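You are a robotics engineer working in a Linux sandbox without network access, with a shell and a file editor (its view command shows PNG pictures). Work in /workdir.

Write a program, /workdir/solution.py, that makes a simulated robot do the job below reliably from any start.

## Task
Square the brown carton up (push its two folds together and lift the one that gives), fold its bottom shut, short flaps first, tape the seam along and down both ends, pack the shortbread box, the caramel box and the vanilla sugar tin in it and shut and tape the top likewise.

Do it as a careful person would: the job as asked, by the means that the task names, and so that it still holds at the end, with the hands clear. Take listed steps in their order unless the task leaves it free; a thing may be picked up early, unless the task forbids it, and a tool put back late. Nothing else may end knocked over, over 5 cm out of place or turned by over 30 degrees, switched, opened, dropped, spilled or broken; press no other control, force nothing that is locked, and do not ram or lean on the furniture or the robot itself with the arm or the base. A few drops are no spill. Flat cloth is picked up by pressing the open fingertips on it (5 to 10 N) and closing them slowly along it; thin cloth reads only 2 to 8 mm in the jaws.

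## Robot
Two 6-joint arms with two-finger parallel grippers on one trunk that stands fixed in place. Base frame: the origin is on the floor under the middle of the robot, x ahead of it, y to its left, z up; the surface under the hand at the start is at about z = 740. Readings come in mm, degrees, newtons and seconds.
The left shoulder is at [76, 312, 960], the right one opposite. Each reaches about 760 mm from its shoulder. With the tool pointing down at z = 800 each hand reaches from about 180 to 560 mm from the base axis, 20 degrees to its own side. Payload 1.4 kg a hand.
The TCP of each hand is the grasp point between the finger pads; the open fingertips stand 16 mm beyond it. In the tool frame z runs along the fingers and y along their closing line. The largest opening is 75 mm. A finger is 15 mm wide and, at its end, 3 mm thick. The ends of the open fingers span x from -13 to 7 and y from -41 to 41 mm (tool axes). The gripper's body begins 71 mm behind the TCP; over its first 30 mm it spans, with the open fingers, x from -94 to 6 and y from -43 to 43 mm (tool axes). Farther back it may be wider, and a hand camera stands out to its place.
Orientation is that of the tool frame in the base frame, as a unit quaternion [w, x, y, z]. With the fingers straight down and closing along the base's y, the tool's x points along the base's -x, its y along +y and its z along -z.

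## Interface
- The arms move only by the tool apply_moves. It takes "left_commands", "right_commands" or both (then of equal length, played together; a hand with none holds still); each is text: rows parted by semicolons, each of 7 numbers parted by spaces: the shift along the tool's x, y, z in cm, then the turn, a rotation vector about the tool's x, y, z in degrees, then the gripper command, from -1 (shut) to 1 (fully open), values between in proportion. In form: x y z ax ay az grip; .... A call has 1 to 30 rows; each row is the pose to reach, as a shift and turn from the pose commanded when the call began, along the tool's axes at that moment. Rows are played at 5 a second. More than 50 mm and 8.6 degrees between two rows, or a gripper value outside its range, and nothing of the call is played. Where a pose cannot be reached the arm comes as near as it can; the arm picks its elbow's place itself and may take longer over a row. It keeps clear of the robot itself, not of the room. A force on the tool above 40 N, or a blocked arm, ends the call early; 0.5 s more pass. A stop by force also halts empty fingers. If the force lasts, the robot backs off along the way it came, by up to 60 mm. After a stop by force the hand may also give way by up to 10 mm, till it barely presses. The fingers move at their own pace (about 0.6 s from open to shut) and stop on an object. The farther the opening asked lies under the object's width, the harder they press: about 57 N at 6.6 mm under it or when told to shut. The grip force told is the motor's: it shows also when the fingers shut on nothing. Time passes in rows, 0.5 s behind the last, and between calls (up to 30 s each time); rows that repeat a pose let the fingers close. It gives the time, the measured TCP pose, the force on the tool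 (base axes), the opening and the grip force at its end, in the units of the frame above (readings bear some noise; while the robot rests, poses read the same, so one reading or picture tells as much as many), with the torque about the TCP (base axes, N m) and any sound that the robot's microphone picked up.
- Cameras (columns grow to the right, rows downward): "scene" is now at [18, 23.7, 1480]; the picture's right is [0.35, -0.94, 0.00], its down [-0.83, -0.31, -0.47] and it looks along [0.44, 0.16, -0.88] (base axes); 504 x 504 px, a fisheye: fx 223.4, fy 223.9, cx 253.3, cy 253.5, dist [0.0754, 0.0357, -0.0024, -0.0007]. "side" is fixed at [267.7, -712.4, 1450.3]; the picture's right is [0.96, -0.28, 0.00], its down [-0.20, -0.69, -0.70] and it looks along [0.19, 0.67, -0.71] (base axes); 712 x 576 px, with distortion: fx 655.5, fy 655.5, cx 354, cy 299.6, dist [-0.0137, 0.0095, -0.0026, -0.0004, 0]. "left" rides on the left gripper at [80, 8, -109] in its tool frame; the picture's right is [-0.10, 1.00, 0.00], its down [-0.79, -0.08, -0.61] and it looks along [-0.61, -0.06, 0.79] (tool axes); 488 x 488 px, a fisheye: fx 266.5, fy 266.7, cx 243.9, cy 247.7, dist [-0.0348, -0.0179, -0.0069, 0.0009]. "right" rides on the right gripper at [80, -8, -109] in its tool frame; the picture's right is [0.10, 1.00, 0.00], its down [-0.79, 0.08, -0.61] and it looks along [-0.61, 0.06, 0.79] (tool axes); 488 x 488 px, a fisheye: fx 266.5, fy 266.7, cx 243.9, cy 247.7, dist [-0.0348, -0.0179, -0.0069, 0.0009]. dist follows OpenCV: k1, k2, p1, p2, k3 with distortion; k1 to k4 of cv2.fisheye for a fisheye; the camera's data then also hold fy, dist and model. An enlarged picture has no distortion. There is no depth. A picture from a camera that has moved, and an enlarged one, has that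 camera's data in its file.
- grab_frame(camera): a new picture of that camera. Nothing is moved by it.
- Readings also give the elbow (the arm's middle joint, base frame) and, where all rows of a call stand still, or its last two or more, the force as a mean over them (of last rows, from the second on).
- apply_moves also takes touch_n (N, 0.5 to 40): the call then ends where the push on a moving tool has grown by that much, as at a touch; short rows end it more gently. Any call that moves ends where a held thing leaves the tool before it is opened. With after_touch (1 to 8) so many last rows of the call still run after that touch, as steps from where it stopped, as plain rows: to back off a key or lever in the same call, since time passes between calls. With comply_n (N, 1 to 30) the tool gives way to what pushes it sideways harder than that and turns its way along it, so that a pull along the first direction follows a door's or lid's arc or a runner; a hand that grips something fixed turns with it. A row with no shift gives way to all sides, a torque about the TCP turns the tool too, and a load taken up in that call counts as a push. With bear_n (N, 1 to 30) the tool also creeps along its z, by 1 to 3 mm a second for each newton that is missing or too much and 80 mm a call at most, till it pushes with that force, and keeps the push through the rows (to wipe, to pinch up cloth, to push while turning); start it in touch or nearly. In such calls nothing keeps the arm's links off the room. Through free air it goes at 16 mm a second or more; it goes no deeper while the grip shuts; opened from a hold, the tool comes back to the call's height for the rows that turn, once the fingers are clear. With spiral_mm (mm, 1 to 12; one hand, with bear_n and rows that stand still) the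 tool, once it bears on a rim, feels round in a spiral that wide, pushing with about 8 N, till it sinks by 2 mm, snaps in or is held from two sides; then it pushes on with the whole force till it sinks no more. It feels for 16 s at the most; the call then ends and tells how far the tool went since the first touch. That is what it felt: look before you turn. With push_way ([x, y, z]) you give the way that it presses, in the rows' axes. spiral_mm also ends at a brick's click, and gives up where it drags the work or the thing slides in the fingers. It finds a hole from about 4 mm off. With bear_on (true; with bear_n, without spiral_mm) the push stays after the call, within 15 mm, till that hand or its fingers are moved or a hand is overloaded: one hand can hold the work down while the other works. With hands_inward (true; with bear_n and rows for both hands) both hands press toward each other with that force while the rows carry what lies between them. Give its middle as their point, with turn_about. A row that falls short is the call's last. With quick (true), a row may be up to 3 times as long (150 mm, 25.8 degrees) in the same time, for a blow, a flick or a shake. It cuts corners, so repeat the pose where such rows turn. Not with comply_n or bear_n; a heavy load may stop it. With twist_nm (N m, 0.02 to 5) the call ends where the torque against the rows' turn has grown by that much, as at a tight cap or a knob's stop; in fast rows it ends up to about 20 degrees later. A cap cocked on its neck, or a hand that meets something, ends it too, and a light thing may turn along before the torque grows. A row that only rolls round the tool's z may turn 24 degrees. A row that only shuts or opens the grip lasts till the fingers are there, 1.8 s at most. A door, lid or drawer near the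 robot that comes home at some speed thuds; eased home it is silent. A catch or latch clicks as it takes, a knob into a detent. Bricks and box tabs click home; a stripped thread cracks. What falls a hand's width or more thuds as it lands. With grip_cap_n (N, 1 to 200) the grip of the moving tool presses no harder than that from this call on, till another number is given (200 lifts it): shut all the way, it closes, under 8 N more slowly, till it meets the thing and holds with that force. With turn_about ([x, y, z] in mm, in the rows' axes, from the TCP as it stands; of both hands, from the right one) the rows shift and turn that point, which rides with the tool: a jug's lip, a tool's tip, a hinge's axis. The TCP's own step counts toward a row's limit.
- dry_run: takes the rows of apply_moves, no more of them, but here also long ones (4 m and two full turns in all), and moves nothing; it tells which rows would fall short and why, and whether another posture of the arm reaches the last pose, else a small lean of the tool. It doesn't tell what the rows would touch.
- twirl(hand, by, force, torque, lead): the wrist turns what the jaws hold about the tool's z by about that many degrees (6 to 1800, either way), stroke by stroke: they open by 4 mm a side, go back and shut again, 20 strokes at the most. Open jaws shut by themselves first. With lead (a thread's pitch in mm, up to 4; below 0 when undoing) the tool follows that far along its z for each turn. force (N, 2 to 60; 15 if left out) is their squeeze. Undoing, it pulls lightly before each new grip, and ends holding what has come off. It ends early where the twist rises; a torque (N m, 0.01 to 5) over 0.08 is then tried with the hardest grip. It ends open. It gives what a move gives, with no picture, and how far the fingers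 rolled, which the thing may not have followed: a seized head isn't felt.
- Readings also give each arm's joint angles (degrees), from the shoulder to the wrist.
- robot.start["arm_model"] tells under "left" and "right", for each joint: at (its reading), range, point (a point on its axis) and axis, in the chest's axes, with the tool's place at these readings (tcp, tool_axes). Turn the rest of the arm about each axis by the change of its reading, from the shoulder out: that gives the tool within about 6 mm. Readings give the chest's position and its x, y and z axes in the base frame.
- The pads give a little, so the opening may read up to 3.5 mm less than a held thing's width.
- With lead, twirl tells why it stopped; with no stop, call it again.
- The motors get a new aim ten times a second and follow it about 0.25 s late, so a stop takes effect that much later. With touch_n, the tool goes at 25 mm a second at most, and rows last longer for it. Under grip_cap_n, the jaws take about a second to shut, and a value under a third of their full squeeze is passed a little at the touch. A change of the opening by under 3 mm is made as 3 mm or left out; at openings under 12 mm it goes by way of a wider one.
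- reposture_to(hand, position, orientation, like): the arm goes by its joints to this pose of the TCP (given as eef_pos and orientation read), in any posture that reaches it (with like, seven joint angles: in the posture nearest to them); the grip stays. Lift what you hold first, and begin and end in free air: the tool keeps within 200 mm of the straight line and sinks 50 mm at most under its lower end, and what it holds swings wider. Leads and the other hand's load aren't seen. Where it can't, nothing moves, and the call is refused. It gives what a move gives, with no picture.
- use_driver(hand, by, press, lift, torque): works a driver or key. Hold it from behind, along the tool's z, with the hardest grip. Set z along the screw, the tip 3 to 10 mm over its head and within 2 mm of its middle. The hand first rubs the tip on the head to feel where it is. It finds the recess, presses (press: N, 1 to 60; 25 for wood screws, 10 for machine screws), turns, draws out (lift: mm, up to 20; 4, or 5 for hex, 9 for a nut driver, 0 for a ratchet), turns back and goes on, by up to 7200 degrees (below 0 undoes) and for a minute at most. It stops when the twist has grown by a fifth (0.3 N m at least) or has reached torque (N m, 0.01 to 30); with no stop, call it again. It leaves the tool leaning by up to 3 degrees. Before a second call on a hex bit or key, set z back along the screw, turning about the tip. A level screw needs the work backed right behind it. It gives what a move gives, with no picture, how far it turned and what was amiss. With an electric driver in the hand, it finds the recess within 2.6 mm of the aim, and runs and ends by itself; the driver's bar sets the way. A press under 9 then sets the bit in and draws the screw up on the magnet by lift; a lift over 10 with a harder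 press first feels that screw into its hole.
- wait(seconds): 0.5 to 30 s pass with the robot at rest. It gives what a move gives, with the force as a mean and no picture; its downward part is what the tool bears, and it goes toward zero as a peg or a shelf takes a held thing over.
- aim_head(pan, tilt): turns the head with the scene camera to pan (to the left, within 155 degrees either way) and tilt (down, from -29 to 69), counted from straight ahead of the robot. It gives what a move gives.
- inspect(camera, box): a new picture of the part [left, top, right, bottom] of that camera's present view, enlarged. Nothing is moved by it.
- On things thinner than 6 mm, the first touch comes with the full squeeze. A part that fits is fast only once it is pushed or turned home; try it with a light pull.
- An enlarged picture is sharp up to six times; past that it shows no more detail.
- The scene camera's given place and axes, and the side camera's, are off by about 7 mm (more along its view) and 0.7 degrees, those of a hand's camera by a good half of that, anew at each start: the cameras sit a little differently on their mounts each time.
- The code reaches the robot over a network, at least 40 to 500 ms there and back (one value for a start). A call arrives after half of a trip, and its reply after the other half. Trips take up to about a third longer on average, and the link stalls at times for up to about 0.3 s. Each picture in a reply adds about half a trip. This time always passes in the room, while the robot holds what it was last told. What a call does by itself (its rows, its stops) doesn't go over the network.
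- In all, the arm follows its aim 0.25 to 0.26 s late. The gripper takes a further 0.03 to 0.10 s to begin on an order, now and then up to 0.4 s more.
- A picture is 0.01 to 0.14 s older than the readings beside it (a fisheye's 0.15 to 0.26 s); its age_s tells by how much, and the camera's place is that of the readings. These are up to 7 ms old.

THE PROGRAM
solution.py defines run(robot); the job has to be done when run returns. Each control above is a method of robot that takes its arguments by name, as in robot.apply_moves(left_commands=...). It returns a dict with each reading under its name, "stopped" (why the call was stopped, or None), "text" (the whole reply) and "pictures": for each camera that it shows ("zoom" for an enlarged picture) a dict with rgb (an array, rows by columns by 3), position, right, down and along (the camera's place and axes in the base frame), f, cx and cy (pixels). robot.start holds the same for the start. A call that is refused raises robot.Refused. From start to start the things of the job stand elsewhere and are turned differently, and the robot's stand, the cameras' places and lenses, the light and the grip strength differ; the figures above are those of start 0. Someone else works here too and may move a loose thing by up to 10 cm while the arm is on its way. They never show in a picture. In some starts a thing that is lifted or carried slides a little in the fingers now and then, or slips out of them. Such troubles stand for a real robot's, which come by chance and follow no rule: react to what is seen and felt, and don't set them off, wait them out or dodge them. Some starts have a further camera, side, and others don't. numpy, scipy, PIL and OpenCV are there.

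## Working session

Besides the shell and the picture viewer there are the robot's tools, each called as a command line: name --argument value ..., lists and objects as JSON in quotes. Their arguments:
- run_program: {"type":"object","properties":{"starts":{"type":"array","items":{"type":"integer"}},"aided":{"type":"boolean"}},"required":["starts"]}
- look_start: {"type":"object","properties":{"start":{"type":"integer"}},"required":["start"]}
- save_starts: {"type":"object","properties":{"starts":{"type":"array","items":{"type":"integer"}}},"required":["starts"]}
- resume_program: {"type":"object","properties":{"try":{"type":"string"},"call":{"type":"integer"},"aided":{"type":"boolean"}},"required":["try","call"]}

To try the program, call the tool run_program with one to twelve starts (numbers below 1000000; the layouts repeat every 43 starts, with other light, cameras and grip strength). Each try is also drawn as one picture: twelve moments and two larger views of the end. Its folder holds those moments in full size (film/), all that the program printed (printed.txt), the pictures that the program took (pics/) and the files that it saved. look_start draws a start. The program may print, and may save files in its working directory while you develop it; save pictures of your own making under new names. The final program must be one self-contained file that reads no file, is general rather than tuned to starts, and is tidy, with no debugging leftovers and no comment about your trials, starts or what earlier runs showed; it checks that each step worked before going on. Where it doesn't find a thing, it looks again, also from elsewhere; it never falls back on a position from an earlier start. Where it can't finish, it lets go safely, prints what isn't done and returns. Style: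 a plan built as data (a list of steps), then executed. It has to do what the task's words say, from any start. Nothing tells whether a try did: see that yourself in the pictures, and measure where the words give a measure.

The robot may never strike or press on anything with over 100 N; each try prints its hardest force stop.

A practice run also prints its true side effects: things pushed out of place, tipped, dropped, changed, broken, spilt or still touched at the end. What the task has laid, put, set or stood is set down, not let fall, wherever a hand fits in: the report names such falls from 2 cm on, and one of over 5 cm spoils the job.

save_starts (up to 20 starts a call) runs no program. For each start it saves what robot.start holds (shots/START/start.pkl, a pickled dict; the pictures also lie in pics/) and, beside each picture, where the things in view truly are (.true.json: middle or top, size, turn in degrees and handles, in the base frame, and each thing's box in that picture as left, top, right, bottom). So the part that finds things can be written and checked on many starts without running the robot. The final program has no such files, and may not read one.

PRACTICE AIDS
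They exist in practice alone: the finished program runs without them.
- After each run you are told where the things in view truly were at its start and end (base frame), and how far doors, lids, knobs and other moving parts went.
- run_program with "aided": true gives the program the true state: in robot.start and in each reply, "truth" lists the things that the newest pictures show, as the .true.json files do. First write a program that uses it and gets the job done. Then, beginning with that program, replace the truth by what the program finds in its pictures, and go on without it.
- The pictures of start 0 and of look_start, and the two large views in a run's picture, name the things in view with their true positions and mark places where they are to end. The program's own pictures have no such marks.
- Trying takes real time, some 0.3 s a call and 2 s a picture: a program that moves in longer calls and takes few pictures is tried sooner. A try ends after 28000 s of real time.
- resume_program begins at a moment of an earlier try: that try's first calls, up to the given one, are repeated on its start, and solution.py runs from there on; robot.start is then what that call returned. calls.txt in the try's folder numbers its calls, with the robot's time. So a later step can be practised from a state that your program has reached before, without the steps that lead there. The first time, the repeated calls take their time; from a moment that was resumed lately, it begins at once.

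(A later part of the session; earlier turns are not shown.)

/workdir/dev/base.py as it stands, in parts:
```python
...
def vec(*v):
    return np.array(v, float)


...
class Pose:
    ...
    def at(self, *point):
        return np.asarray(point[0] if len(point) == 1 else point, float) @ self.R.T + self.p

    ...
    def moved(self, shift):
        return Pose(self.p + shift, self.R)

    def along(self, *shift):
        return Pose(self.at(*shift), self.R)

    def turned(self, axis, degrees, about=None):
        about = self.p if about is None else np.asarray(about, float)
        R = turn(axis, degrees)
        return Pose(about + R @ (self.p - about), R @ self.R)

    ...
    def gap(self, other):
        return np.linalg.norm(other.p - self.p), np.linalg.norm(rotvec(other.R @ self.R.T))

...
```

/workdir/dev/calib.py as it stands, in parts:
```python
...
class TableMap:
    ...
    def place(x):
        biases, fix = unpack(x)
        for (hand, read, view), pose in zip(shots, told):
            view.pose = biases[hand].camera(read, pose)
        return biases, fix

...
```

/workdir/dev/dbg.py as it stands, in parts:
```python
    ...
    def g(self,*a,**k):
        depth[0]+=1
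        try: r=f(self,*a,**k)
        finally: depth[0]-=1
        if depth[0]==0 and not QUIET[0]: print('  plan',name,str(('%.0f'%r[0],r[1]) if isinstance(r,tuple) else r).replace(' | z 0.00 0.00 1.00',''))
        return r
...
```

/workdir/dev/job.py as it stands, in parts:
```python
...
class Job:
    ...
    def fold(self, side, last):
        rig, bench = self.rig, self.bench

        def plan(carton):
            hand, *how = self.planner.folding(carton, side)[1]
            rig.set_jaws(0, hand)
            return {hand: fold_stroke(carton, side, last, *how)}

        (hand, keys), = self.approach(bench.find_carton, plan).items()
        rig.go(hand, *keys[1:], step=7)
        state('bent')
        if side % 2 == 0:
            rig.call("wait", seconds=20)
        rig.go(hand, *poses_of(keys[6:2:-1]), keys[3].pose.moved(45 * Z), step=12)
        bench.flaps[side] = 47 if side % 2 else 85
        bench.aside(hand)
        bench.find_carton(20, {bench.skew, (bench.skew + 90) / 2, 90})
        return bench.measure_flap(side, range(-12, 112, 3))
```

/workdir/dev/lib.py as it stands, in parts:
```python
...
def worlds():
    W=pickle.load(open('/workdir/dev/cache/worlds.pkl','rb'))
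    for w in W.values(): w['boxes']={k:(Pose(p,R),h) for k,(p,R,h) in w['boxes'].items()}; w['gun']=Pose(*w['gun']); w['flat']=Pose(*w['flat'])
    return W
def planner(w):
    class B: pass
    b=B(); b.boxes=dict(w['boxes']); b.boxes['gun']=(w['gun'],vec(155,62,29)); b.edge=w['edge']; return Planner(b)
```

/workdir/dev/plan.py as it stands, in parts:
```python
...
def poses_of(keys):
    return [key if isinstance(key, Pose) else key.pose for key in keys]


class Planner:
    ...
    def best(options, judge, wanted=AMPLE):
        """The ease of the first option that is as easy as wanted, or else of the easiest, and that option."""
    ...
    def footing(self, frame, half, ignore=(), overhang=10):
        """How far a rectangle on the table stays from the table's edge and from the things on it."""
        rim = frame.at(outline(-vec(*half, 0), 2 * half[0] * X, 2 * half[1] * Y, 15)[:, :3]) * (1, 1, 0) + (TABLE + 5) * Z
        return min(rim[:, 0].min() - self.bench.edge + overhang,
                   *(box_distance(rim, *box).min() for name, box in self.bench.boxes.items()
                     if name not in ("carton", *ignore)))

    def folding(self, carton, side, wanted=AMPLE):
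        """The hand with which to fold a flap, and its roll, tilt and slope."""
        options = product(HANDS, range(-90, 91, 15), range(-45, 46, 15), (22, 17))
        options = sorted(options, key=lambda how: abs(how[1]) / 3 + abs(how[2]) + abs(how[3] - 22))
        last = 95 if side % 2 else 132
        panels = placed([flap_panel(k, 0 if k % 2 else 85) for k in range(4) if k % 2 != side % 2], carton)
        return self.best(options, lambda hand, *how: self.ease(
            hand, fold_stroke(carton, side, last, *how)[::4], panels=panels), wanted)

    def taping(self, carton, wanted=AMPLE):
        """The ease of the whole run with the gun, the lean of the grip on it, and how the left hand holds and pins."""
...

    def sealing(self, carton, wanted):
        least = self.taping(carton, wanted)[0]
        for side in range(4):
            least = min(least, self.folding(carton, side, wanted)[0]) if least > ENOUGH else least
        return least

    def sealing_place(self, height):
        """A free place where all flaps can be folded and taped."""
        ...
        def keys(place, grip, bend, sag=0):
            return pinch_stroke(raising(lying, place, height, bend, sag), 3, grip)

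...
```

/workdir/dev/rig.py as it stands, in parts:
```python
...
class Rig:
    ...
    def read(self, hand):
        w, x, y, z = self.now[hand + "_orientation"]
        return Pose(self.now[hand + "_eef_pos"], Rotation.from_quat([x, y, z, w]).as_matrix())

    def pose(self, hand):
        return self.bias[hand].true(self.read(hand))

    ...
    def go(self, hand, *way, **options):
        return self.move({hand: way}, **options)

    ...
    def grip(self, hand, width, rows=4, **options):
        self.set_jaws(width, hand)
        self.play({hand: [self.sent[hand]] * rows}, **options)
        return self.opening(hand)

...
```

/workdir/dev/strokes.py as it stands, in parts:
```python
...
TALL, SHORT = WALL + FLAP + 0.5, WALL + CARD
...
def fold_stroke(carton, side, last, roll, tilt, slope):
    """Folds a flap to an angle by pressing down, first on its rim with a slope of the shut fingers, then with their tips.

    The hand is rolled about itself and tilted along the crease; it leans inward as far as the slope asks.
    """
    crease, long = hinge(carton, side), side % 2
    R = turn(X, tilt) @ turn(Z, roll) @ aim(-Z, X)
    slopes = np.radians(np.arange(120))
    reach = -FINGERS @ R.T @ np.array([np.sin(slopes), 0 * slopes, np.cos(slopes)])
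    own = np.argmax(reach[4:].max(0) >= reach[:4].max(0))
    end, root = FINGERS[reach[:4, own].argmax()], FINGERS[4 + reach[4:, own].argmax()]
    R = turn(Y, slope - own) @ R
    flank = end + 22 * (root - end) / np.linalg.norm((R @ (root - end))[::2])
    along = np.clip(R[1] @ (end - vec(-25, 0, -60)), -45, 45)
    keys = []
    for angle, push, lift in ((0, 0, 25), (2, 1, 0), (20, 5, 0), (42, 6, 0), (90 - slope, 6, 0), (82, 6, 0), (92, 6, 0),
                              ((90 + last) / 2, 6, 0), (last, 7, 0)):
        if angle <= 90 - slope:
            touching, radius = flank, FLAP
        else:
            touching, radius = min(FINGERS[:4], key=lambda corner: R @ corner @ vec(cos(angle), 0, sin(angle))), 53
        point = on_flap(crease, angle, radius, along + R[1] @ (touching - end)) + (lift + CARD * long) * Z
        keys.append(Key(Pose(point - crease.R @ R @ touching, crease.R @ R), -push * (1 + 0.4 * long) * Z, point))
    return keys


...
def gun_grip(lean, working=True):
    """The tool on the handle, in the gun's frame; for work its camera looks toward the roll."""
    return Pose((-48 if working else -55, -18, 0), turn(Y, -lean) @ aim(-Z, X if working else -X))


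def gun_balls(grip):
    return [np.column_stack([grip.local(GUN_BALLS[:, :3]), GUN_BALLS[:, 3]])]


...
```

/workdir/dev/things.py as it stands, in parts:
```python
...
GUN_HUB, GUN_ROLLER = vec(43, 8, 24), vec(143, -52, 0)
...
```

```bash
cd /workdir; for n in 040 046 047 048 049; do echo "#### $n"; awk '/^def run/{f=1} f' runs/${n}_start14/solution.py; echo; cat runs/${n}_start14/printed.txt | cut -c1-200 | head -40; done; grep -n -A12 "^def regrip" runs/050_start14/solution.py
```

```text
#### 040
def run(robot):
    rig,W=boot(robot); S,G=W['S'],W['G']; rig.boxes['carton']=(S.moved(-50*Z),vec(112,79,110)); rig.carried['right']=gun_balls(G); e=S.R[:,0]
    FRAME[0]=S
    rig.look('scene')
    rig.grip(56,'left',rows=1); print(margin('left',holdp(S,60,75,0)))
    rig.travel('left',holdp(S,60,75,0))
    for z,f,o in ((45,0,56),(25,8,44),(8,15,30),(4,18,24)):
        rig.jaw['left']=o/37.5-1; rig.go('left',holdp(S,60,z,f),step=6); show(rig,'hold',['left'],st=True)
    ck(rig,'held',W)
    def go(s,z,g,fz=0,fx=0,**k):
        rig.go('right',gcmd(gunat(S,s,z,g),G,-fz*Z+fx*e),**k); gshow(rig,S,G,'%d,%d'%(s,z))
    go(-140,-45,85,step=8)
    go(-124,-45,85,0,4,step=4,hold=2); state(rig)
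    zoom(rig,'side',S.at(-100,0,-20),250)
    go(-124,-20,85,0,4,step=5)
    go(-124,0,85,0,4,step=5)
    go(-118,14,80,2,2,step=5)
    go(-100,15,75,6,1,step=5); state(rig)
    go(-60,15,75,8,2,step=6)
    go(-20,15,75,8,2,step=6); state(rig)
    zoom(rig,'side',S.at(-80,0,-20),250)
    ck(rig,'begun',W)

31.63264192272007
hold    L(53 -1 50) d(-2 -0 3) F(-1 1 1) o56.2 <> c(3 77 -50) y-69 t90 bb=52 fb=49 lb=89 rb=89 ft=1 lw=87 
hold    L(57 3 25) d(-24 -4 32) F(-0 -0 4) dr(-1 8 -0) o44.0 <> c(3 75 -50) y-69 t90 bb=75 fb=69 lb=89 rb=89 lw=87 
hold    L(59 5 6) d(-48 -9 55) F(2 1 15) dr(-3 14 -1) o29.7 <> c(4 75 -50) y-69 t90 bb=90 fb=88 lb=90 rb=90 lw=87 
hold    L(61 4 5) d(-59 -13 68) F(-1 -0 20) dr(-4 17 -1) o24.0 <> c(5 76 -50) y-69 t90 bb=90 fb=89 lb=90 rb=90 ft=1 lw=87 
ck held 125
-140,-45 roller(-143 -2 -43) g85 F(-1 -0 -3) dc(10 -0 -0) dh(11 -1 -12) t83
-124,-45 roller(-115 1 -44) g87 F(-3 -1 -4) dc(10 4 0) dh(11 1 -12) t83
 <> c(5 76 -50) y-69 t90 bb=90 fb=89 lb=90 rb=90 ft=1 lw=87 
-124,-20 roller(-115 3 -25) g87 F(-2 -1 -4) dc(10 3 -0) dh(11 2 -12) t82
-124,0 roller(-115 4 -5) g87 F(-2 1 -6) dc(10 3 -1) dh(10 1 -12) t82
-118,14 roller(-114 11 -3) g81 F(-3 -1 -2) dc(9 2 0) dh(11 -1 -12) t80
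-100,15 roller(-109 40 -23) g74 F(-3 1 -5) dc(8 3 -1) dh(9 -2 -13) t74
 <> c(5 76 -50) y-69 t90 bb=90 fb=89 lb=90 rb=90 ft=1 lw=87 
-60,15 roller(-102 48 -24) g69 F(-7 1 -3) dc(6 6 -1) dh(8 -1 -12) t74
-20,15 roller(-93 63 -25) g64 F(-9 0 -3) dc(5 7 -1) dh(7 -1 -12) t73
 <> c(17 83 -50) y-74 t90 bb=90 fb=89 lb=90 rb=90 ft=1 lw=88 
ck begun 135
#### 046
def run(robot):
    rig,W=boot(robot); S,G=W['S'],W['G']; rig.carried['right']=gun_balls(G); e=S.R[:,0]
    rig.boxes['carton']=(S.moved(-80*Z),vec(112,79,95))
    rig.look('scene')
    def go(s,z,g,fz=0,fx=0,**k):
        rig.go('right',gcmd(gunat(S,s,z,g),G,-fz*Z+fx*e),**k); gshow(rig,S,G,'%d,%d'%(s,z))
    go(-140,-50,110,step=8)
    G=regrip(rig,G); W['G']=G
    go(-140,-55,110,step=8)
    go(-123,-55,110,0,4,step=4,hold=1)
    go(-123,-5,105,0,4,step=5)
    go(-122,12,95,0,2,step=5)
    go(-110,22,85,0,0,step=5)
    go(-98,19,80,1,0,step=5)
    go(-92,16,80,5,1,step=5)
    go(-55,16,80,7,1,step=5)
    zoom(rig,'side',S.at(-80,0,0),200); state(rig)
    ck(rig,'begun',W)
    rig.go('left',[holdp(S,60,6,5),holdp(S,70,15,0)],step=10); state(rig,'lifted')
    rig.go('left',[holdp(S,150,70,0)],step=15); rig.travel('left',Pose((350,380,950),DOWN)); rig.look('scene'); state(rig)
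    ck(rig,'solo',W)
    for s,g in ((-20,65),(20,50),(60,40),(100,35)):
        go(s,16,g,7,1,step=5); state(rig)
    zoom(rig,'side',S.at(0,0,0),330); state(rig)
    ck(rig,'along',W)

-140,-50 roller(-137 2 -52) g110 F(0 -0 -3) dc(6 3 -5) dh(6 4 -16) t84 room 113
-140,-55 roller(-140 1 -56) g110 F(-1 -1 -3) dc(1 1 -1) dh(1 2 0) t90 room 113
-123,-55 roller(-118 4 -55) g111 F(-4 1 -4) dc(-2 4 0) dh(-2 5 2) t90 room 114
-123,-5 roller(-119 4 -9) g107 F(-4 0 -6) dc(1 5 1) dh(1 4 3) t90 [heard: rip, rip] room 155
-122,12 roller(-110 -0 16) g97 F(2 3 -5) dc(4 2 3) dh(4 1 4) t90 room 132
-110,22 roller(-112 -2 23) g85 F(-1 -1 -4) dc(6 -3 5) dh(7 -5 4) t89 room 111
-98,19 roller(-100 -1 20) g80 F(-0 -1 -3) dc(6 -3 6) dh(6 -7 4) t88 room 80
-92,16 roller(-97 1 18) g80 F(-1 0 2) dc(5 0 4) dh(5 -5 3) t89 [heard: rip] room 76
-55,16 roller(-54 1 17) g80 F(-0 1 2) dc(4 1 5) dh(4 -4 4) t89 [heard: rip] room 41
 <> c(5 76 -50) y-69 t90 bb=90 fb=90 lb=90 rb=90 ft=1 lw=87 
ck begun 136
 <lifted> c(5 76 -50) y-69 t90 bb=90 fb=90 lb=90 rb=90 lw=87 
 <> c(5 76 -50) y-69 t90 bb=90 fb=90 lb=90 rb=90 rt=1 lw=87 
ck solo 140
-20,16 roller(-17 4 10) g66 F(0 -0 1) dc(2 2 4) dh(4 -8 5) t88 [heard: rip] room 131
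 <> c(5 76 -50) y-69 t90 bb=90 fb=90 lb=90 rb=90 lw=87 
20,16  roller(27 3 4) g52 F(-1 1 -0) dc(-1 1 3) dh(2 -11 6) t88 [heard: rip, rip, rip] room 58
 <> c(5 76 -50) y-69 t90 bb=90 fb=90 lb=90 rb=90 lw=87 
60,16  roller(74 -1 1) g43 F(-3 1 -1) dc(-1 -1 2) dh(1 -13 6) t88 [heard: rip, rip] room 19
 <> c(5 76 -50) y-69 t90 bb=90 fb=90 lb=90 rb=90 lw=87 
100,16 roller(115 -3 0) g39 F(-1 -0 0) dc(-2 -2 2) dh(0 -15 6) t89 [heard: rip, rip] room -2
 <> c(5 76 -50) y-69 t90 bb=90 fb=90 lb=90 rb=90 lw=87 
 <> c(5 76 -50) y-69 t90 bb=90 fb=90 lb=90 rb=90 lw=87 
ck along 145
#### 047
def run(robot):
    rig,W=boot(robot); S,G=W['S'],W['G']; rig.carried['right']=gun_balls(G); e=S.R[:,0]
    rig.boxes['carton']=(S.moved(-80*Z),vec(112,79,95))
    def go(s,z,g,fz=0,fx=0,**k):
        rig.go('right',gcmd(gunat(S,s,z,g),G,-fz*Z+fx*e),**k); gshow(rig,S,G,'%d,%d'%(s,z))
    E=eye('left',vec(400,330,830),S.at(110,0,-30)); print(E,margin('left',E))
    rig.go('left',rig.sent['left'].moved(80*Y)); rig.travel('left',E); rig.look('scene')
    G=regrip(rig,G); W['G']=G; gshow(rig,S,G)
    go(112,17,35,1,0,step=5)
    go(128,5,32,0,0,step=5)
    go(126,-10,32,0,0,step=5); state(rig)
    go(118,-20,32,0,0,step=5); state(rig)
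    go(116,-55,32,0,0,step=5); state(rig)
    zoom(rig,'left',S.at(110,0,-30),220)
    ck(rig,'down',W)
    for g in (42,52,62,72): 
        go(120,-58,g,step=5)
    state(rig)
    zoom(rig,'left',S.at(110,0,-30),220)
    go(150,-70,72,step=5); go(170,30,60,step=10)
    zoom(rig,'left',S.at(110,0,-30),220); state(rig)
    ck(rig,'cut',W)

[373.1 198.7 849.4 | x 0.77 0.38 -0.52 | z 0.36 -0.92 -0.14] 12.275136310193474
       roller(102 -5 12) g31 F(-1 -1 -1) dc(-0 -0 -0) dh(-0 -0 -0) t89 room -2
112,17 roller(114 1 12) g35 F(-1 0 -4) dc(-2 0 0) dh(-3 0 1) t88 room -0
128,5  roller(126 1 6) g32 F(-1 -1 -5) dc(-1 1 -1) dh(-2 0 -0) t88 room -7
126,-10 roller(126 1 -7) g32 F(1 0 -3) dc(-2 2 -2) dh(-2 1 0) t89 room -7
 <> c(5 76 -50) y-69 t90 bb=90 fb=90 lb=90 rb=90 lw=87 
118,-20 roller(120 2 -20) g32 F(1 1 -4) dc(-2 0 -0) dh(-3 -0 2) t89 room -5
 <> c(-2 76 -50) y-69 t90 bb=90 fb=90 lb=90 rb=90 lw=87 
116,-55 roller(119 2 -52) g33 F(0 0 -4) dc(-2 1 0) dh(-3 1 2) t89 room -5
 <> c(-4 77 -50) y-69 t90 bb=90 fb=90 lb=90 rb=90 lw=87 
ck down 155
120,-58 roller(120 1 -58) g42 F(1 0 -4) dc(1 3 -0) dh(-1 3 1) t89 room 5
120,-58 roller(123 0 -57) g52 F(2 -1 -3) dc(1 5 0) dh(1 4 1) t89 room 20
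120,-58 roller(126 -2 -57) g63 F(-0 1 -4) dc(3 8 1) dh(2 7 1) t90 room 44
120,-58 roller(130 -5 -51) g73 F(2 -1 -3) dc(5 9 1) dh(3 10 1) t90 room 67
 <> c(-29 77 -50) y-67 t90 bb=90 fb=90 lb=90 rb=90 lw=87 
150,-70 roller(149 1 -70) g72 F(-3 0 -5) dc(4 12 -0) dh(4 13 -0) t89 room 53
170,30 roller(171 1 30) g61 F(-2 1 -6) dc(2 7 -0) dh(1 7 0) t90 room 16
 <> c(-29 77 -50) y-67 t90 bb=90 fb=90 lb=90 rb=90 lw=87 
ck cut 165
#### 048
def run(robot):
    rig,W=boot(robot); S,G=W['S'],W['G']; rig.carried['right']=gun_balls(G); e=S.R[:,0]
    rig.look('scene')
    def go(s,z,g,fz=0,fx=0,**k):
        rig.go('right',gcmd(gunat(S,s,z,g),G,-fz*Z+fx*e),**k); gshow(rig,S,G,'%d,%d'%(s,z))
    for g in (90,100,110,118,126,134,142,150):
        go(-55,16,g,4,0,step=5)
        if 'snap' in rig.now['text']: break
    zoom(rig,'side',S.at(-80,0,0),200); state(rig)
    go(-55,50,g); go(-55,60,90)
    zoom(rig,'side',S.at(-80,0,0),200); state(rig)

-55,16 roller(-59 -1 20) g89 F(0 1 -0) dc(5 1 5) dh(6 -3 4) t90 room 176
-55,16 roller(-59 -0 19) g99 F(-1 -1 2) dc(4 3 3) dh(4 1 3) t90 room 176
-55,16 roller(-57 -0 17) g109 F(1 1 -1) dc(2 3 1) dh(1 3 2) t90 room 176
-55,16 roller(-56 1 16) g118 F(1 -0 -0) dc(1 4 -0) dh(-0 4 1) t90 room 176
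-55,16 roller(-55 2 14) g126 F(2 3 -0) dc(-2 5 -2) dh(-3 7 1) t90 room 176
-55,16 roller(-54 2 14) g134 F(0 -1 -0) dc(-4 7 -4) dh(-5 8 -1) t90 room 166
-55,16 roller(-54 3 15) g142 F(1 1 0) dc(-8 7 -5) dh(-8 8 -1) t90 [heard: snap] room 153
 <> c(4 75 -50) y-69 t90 bb=90 fb=90 lb=90 rb=90 rt=1 
-55,50 roller(-54 1 48) g143 F(0 -1 -5) dc(-7 9 -5) dh(-8 11 -1) t90 room 176
-55,60 roller(-57 -4 61) g90 F(0 -1 -5) dc(7 2 5) dh(7 -3 3) t89 room 176
 <> c(4 75 -50) y-69 t90 bb=90 fb=90 lb=90 rb=90 rt=1 lw=87 
#### 049
def run(robot):
    rig,W=boot(robot); S,G=W['S'],W['G']; rig.carried['right']=gun_balls(G); e=S.R[:,0]
    rig.look('scene'); S=struth(rig); rig.boxes['carton']=(S.moved(-80*Z),vec(112,79,95)); W['S']=S
    def go(s,z,g,fz=0,fx=0,**k):
        rig.go('right',gcmd(gunat(S,s,z,g),G,-fz*Z+fx*e),**k); gshow(rig,S,G,'%d,%d'%(s,z))
    go(140,-42,45,step=5)
    for g in (60,70,78,86,94,102):
        G=regrip(rig,G)
        go(141,-40,g,step=5)
        if 'snap' in rig.now['text']: break
    W['G']=G
    state(rig); zoom(rig,'left',S.at(110,0,-30),220)
    go(190,-30,g-20); go(200,60,70); go(-100,120,90)
    zoom(rig,'left',S.at(110,0,-30),220); zoom(rig,'side',S.at(100,0,0),200); state(rig)
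    ck(rig,'cut',W)

Traceback (most recent call last):
  File "solution.py", line 606, in run
    rig.look('scene'); S=struth(rig); rig.boxes['carton']=(S.moved(-80*Z),vec(112,79,95)); W['S']=S
                         ~~~~~~^^^^^
  File "solution.py", line 542, in struth
    K=ktruth(rig); x=K.R[:,0]*np.sign(K.R[1,0])
  File "solution.py", line 526, in ktruth
    c=(l+r)/2; x=unit(l-r); y=b-c if b is not None else c-f; y=unit(y-x*(x@y))
       ~^~
TypeError: unsupported operand type(s) for +: 'float' and 'NoneType'
594:def regrip(rig,G):
595-    g=truth(rig)['red tape gun']; P=rig.pose('right')*G.inv()
596-    c=P.local(g['centre']); h=P.local(g['handles'][0])-c
597-    R=Rotation.align_vectors([unit(h)],[unit((-93,-17,0))])[0].as_matrix()
598-    return Pose(c,R).inv()*G
599-
600-def notes(rig):
601-    return ''.join(' ['+l[:110]+']' for l in rig.now['text'].split('\n') if any(w in l for w in ('heard','reach','leant','slid','slip','left the')))
602-def eye(hand,position,target):
603-    cam=Pose((80,8*SIGN[hand],-109),aim((-.61,-.06*SIGN[hand],.79),(.79,0,.61)))
604-    d=unit(np.array(target)-position); R=aim(d,-Z if abs(d[2])<.95 else -X)
605-    return max((Pose(position,turn(d,a)@R)*cam.inv() for a in range(-120,121,15)),key=lambda p:min(margin(hand,p),25)-0.05*np.linalg.norm(rotvec((p*cam).R@R.T)))
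606-RESUME = {'calls':155,'sent':{'left':Pose([373.05289577390954, 198.6862117071709, 849.3789209713616],[[0.7697537606352102, 0.5294520098280318, 0.3565946119573447], [0.37503365271984346, 0.076952602384357, -0.9238116995978601], [-0.5165548444410946, 0.8448425097468362, -0.1393277661096444]]),'right':Pose([260.3866921524145, 111.89606484381537, 1014.7820032849],[[0.09264945387953082, -0.19896199518622146, 0.9756178571384102], [-0.7879879477353605, 0.5843291473856522, 0.19399598382278818], [-0.6086797786354001, -0.7867487349764694, -0.10264187787295062]])},'jaw':{'left':-0.36,'right':-1.0},'frame':Pose([358.5, -125.5, 916.5],[[-0.353574636302664, -0.9354063162943891, 0.0], [0.9354063162943891, -0.353574636302664, 0.0], [0.0, 0.0, 1.0]]),'cams':{'scene':{'position':np.array([-1.2, 38.2, 1472.5]),'right':np.array([0.6495, -0.7603, 0.0]),'down':np.array([-0.7087, -0.6054, -0.3624]),'along':np.array([0.2755, 0.2354, -0.932]),'f':223.4,'cx':253.3,'cy':253.5,'fy':223.9,'dist':np.array([0.0754, 0.0357, -0.0024, -0.0007]),'model':'fisheye','age_s':0.194,'rgb':None},'right':{'position':np.array([188.7, -57.7, 1101.3]),'right':np.array([-0.0999, 0.995, 0.0024]),'down':np.array([0.7837, 0.0772, 0.6163]),'along':np.array([0.6132, 0.0634, -0.7875]),'f':266.5,'cx':243.9,'cy':247.7,'fy':266.7,'dist':np.array([-0.0348, -0.0179, -0.0069, 0.0009]),'model':'fisheye','age_s':0.206,'rgb':None},'left':{'position':np.array([209.2, 275.0, 1103.7]),'right':np.array([0.0971, 0.9953, -0.0064]),'down':np.array([0.7884, -0.073, 0.6109]),'along':np.array([0.6074, -0.0644, -0.7918]),'f':266.5,'cx':243.9,'cy':247.7,'fy':266.7,'dist':np.array([-0.0348, -0.0179, -0.0069, 0.0009]),'model':'fisheye','age_s':0.201,'rgb':None},'side':{'position':np.array([662.7, -71.8, 2086.4]),'right':np.array([0.5677, 0.8232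, 0.0]),'down':np.array([0.8078, -0.557, -0.193]),'along':np.array([-0.1589, 0.1096, -0.9812]),'f':779.7,'cx':354.0,'cy':299.6,'fy':779.7,'dist':np.array([-0.0137, 0.0095, -0.0026, -0.0004, 0.0]),'model':'radial','age_s':0.106,'rgb':None}},'W':{'S':Pose([358.5, -125.5, 916.5],[[-0.353574636302664, -0.9354063162943891, 0.0], [0.9354063162943891, -0.353574636302664, 0.0], [0.0, 0.0, 1.0]]),'G':Pose([-53.3332188176888, -12.263018469379256, 7.356367892118353],[[0.9753251385735898, -0.1261089375041882, 0.1812109542714594], [-0.12187342311029041, -0.9919505043498801, -0.03436663584639657], [0.1840862374154796, 0.011433844567049767, -0.982843591011626]]),'P':Pose([411.0, -430.0, 778.0],[[0.5394914103870803, -0.8419911033488173, 0.0], [0.8419911033488173, 0.5394914103870803, 0.0], [0.0, 0.0, 1.0]])}}
```

```bash
cd /workdir/dev; ls ../runs/050_start14/pics ../runs/046_start14/pics; ./sheet.py 50 : 3 480
```

```text
../runs/046_start14/pics:
172_scene.json
172_scene.png
183_zoom.json
183_zoom.png
187_scene.json
187_scene.png
192_zoom.json
192_zoom.png

../runs/050_start14/pics:
207_zoom.json
207_zoom.png
208_scene.json
208_scene.png
216_left.json
216_left.png
217_zoom.json
217_zoom.png
222_left.json
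222_left.png
223_zoom.json
223_zoom.png
224_zoom.json
224_zoom.png
/workdir/runs/050_start14 7 (1440, 1440)
```

View /tmp/a.png

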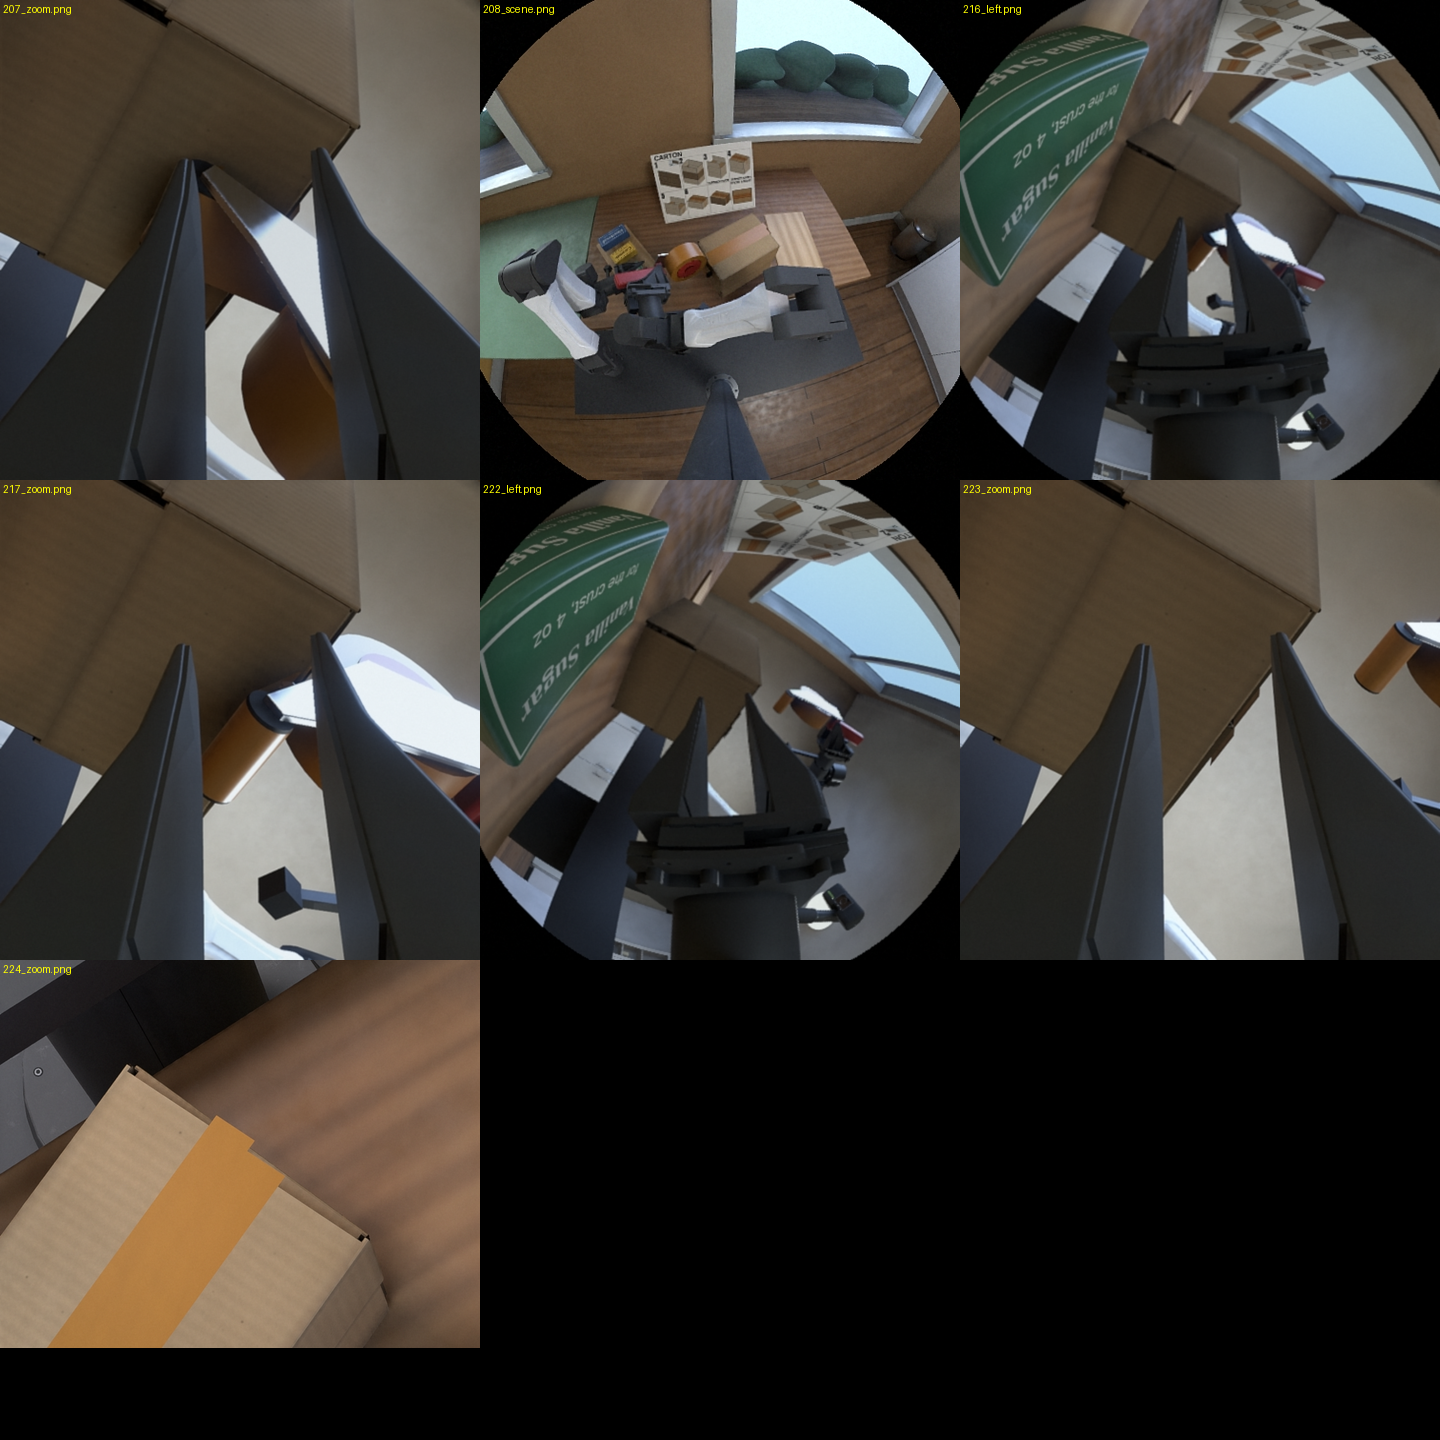

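```bash
cd /workdir/dev; python3 - <<'E'
s=open('strokes.py').read()
s=s.replace("""    for angle, push, lift in ((0, 0, 25), (2, 1, 0), (20, 5, 0), (42, 6, 0), (90 - slope, 6, 0), (82, 6, 0), (92, 6, 0),
                              ((90 + last) / 2, 6, 0), (last, 7, 0)):""","""    for angle, push, lift in ((-18, 0, 25), (-14, 0, 0), (2, 1, 0), (20, 5, 0), (42, 6, 0), (90 - slope, 6, 0), (82, 6, 0),
                              (92, 6, 0), ((90 + last) / 2, 6, 0), (last, 7, 0)):""")
s=s.replace('''def gun_balls(grip):''','''def reaching(pose):
    return [pose.along(0, 0, -65), pose]


def gun_balls(grip):''')
open('strokes.py','w').write(s)
s=open('plan.py').read()
s=s.replace("fold_stroke(carton, side, last, *how)[::4]","fold_stroke(carton, side, last, *how)[::3]")
s=s.replace('''    def sealing(self, carton, wanted):''','''    def handling(self, poses, grip):
        """How easily the gun is taken by a grip, or laid down, at some poses."""
        return self.ease("right", [key for pose in poses for key in reaching(pose * grip)], 55, ignore=["gun"])

    def gun_moving(self, gun, goal):
        """The grip by which the gun is best moved from one pose to another."""
        grips = [(gun_grip(lean, working),) for working in (False, True) for lean in (15, 0, 30, -15)]
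        return self.best(grips, lambda grip: self.handling((gun, goal), grip), 10)

    def parking(self, gun, grip):
        """A pose for the gun, near the one it has, in which the hand reaches a grip."""
        def judge(place):
            room = min(self.footing(place.along(x, y, 0), half, ("gun", "gun board"), 150)
                       for x, y, half in ((-70, -18, (80, 25)), (75, 0, (85, 65))))
            ease = min(self.handling([place], grip), room / 2)
            return min(ease, self.gun_moving(gun, place)[0]) if ease > 0 else ease

        places = [gun.turned(Z, yaw, gun.at(GUN_HUB)).moved(vec(x, y, 0))
                  for yaw in range(-60, 121, 10) for x in (0, -30, 30, -60) for y in (0, -20, 20)]
        return self.best(zip(sorted(places, key=lambda place: np.dot(gun.gap(place), (0.2, 1)))), judge, 10)

    def sealing(self, carton, wanted):''')
open('plan.py','w').write(s)
s=open('job.py').read()
s=s.replace("rig.go(hand, *poses_of(keys[6:2:-1]), keys[3].pose.moved(45 * Z), step=12)","rig.go(hand, *poses_of(keys[7:3:-1]), keys[4].pose.moved(45 * Z), step=12)")
open('job.py','w').write(s)
E
cat > t2.py <<'E'
from lib import *
W=worlds()
for s,w in W.items():
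    P=planner(w); t=time.time(); goal=P.sealing_place(TALL); e,(lean,hold,pin)=P.taping(goal); g=w['gun']; t=time.time()
    e2,(pl,)=P.parking(g,gun_grip(lean)); t=time.time()-t
    e3,(G,)=P.gun_moving(g,pl)
    print(s,goal.p[:2],'%.0f e%.0f'%(goal.yaw,e),lean,hold,pin,'| gun',g.p[:2],'%.0f'%g.yaw,'direct %.0f'%P.handling([g],gun_grip(lean)),'park %.0f'%e2,(pl.at(GUN_HUB)-g.at(GUN_HUB))[:2],'%.0f %.1fs'%(pl.yaw,t),G)
E
python3 t2.py
```

```text
0 [ 420. -170.] 115 e15 15 (60, 0) (320, 100, 72, -40) | gun [ 486. -567.] -7 direct -50 park 10 [-30.  20.] 23 0.1s [-55.0 -18.0 0.0 | x -0.97 0.00 -0.26 | z 0.26 0.00 -0.97]
1 [ 420. -170.] 115 e15 15 (60, 0) (320, 100, 72, -40) | gun [ 448. -440.] 8 direct -50 park 10 [-30. -20.] 28 0.0s [-55.0 -18.0 0.0 | x -0.97 0.00 -0.26 | z 0.26 0.00 -0.97]
2 [ 420. -170.] 115 e15 15 (60, 0) (320, 100, 72, -40) | gun [ 343. -512.] 4 direct -50 park 11 [ 0. -0.] 14 0.0s [-55.0 -18.0 0.0 | x -0.97 0.00 -0.26 | z 0.26 0.00 -0.97]
4 [ 440. -170.] 115 e14 15 (50, 0) (320, 100, 72, -40) | gun [ 518. -620.] 17 direct 3 park 12 [-0. 20.] 27 0.0s [-55.0 -18.0 0.0 | x -0.87 0.00 -0.50 | z 0.50 0.00 -0.87]
5 [ 440. -170.] 115 e14 15 (50, 0) (320, 100, 72, -40) | gun [ 506. -475.] 7 direct -50 park 11 [ 0. 20.] 37 0.1s [-55.0 -18.0 0.0 | x -0.97 0.00 -0.26 | z 0.26 0.00 -0.97]
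6 [ 440. -170.] 115 e14 15 (50, 0) (320, 100, 72, -40) | gun [ 517. -555.] 4 direct -50 park 10 [-30. -20.] 24 0.1s [-55.0 -18.0 0.0 | x -0.97 0.00 -0.26 | z 0.26 0.00 -0.97]
7 [ 420. -170.] 115 e15 15 (60, 0) (320, 100, 72, -40) | gun [ 538. -469.] -1 direct -50 park 10 [ 0. 20.] 39 0.1s [-55.0 -18.0 0.0 | x -0.97 0.00 -0.26 | z 0.26 0.00 -0.97]
9 [ 340. -230.] 105 e13 5 (60, 20) (320, 100, 72, -40) | gun [ 414. -553.] -7 direct -50 park 10 [ 0. 20.] 23 0.0s [-55.0 -18.0 0.0 | x -0.97 0.00 -0.26 | z 0.26 0.00 -0.97]
13 [ 440. -170.] 115 e14 15 (50, 0) (320, 100, 72, -40) | gun [ 502. -517.] 9 direct -50 park 11 [-30.   0.] 29 0.0s [-55.0 -18.0 0.0 | x -0.97 0.00 -0.26 | z 0.26 0.00 -0.97]
14 [ 400. -130.] 115 e11 25 (60, 0) (215, 100, 72, -40) | gun [ 395. -393.] 1 direct -50 park 13 [-60. -20.] 21 0.1s [-55.0 -18.0 0.0 | x -0.97 0.00 -0.26 | z 0.26 0.00 -0.97]
16 [ 440. -170.] 115 e14 15 (50, 0) (320, 100, 72, -40) | gun [ 512. -533.] 5 direct -50 park 10 [-60.   0.] 25 0.1s [-55.0 -18.0 0.0 | x -0.97 0.00 -0.26 | z 0.26 0.00 -0.97]
```

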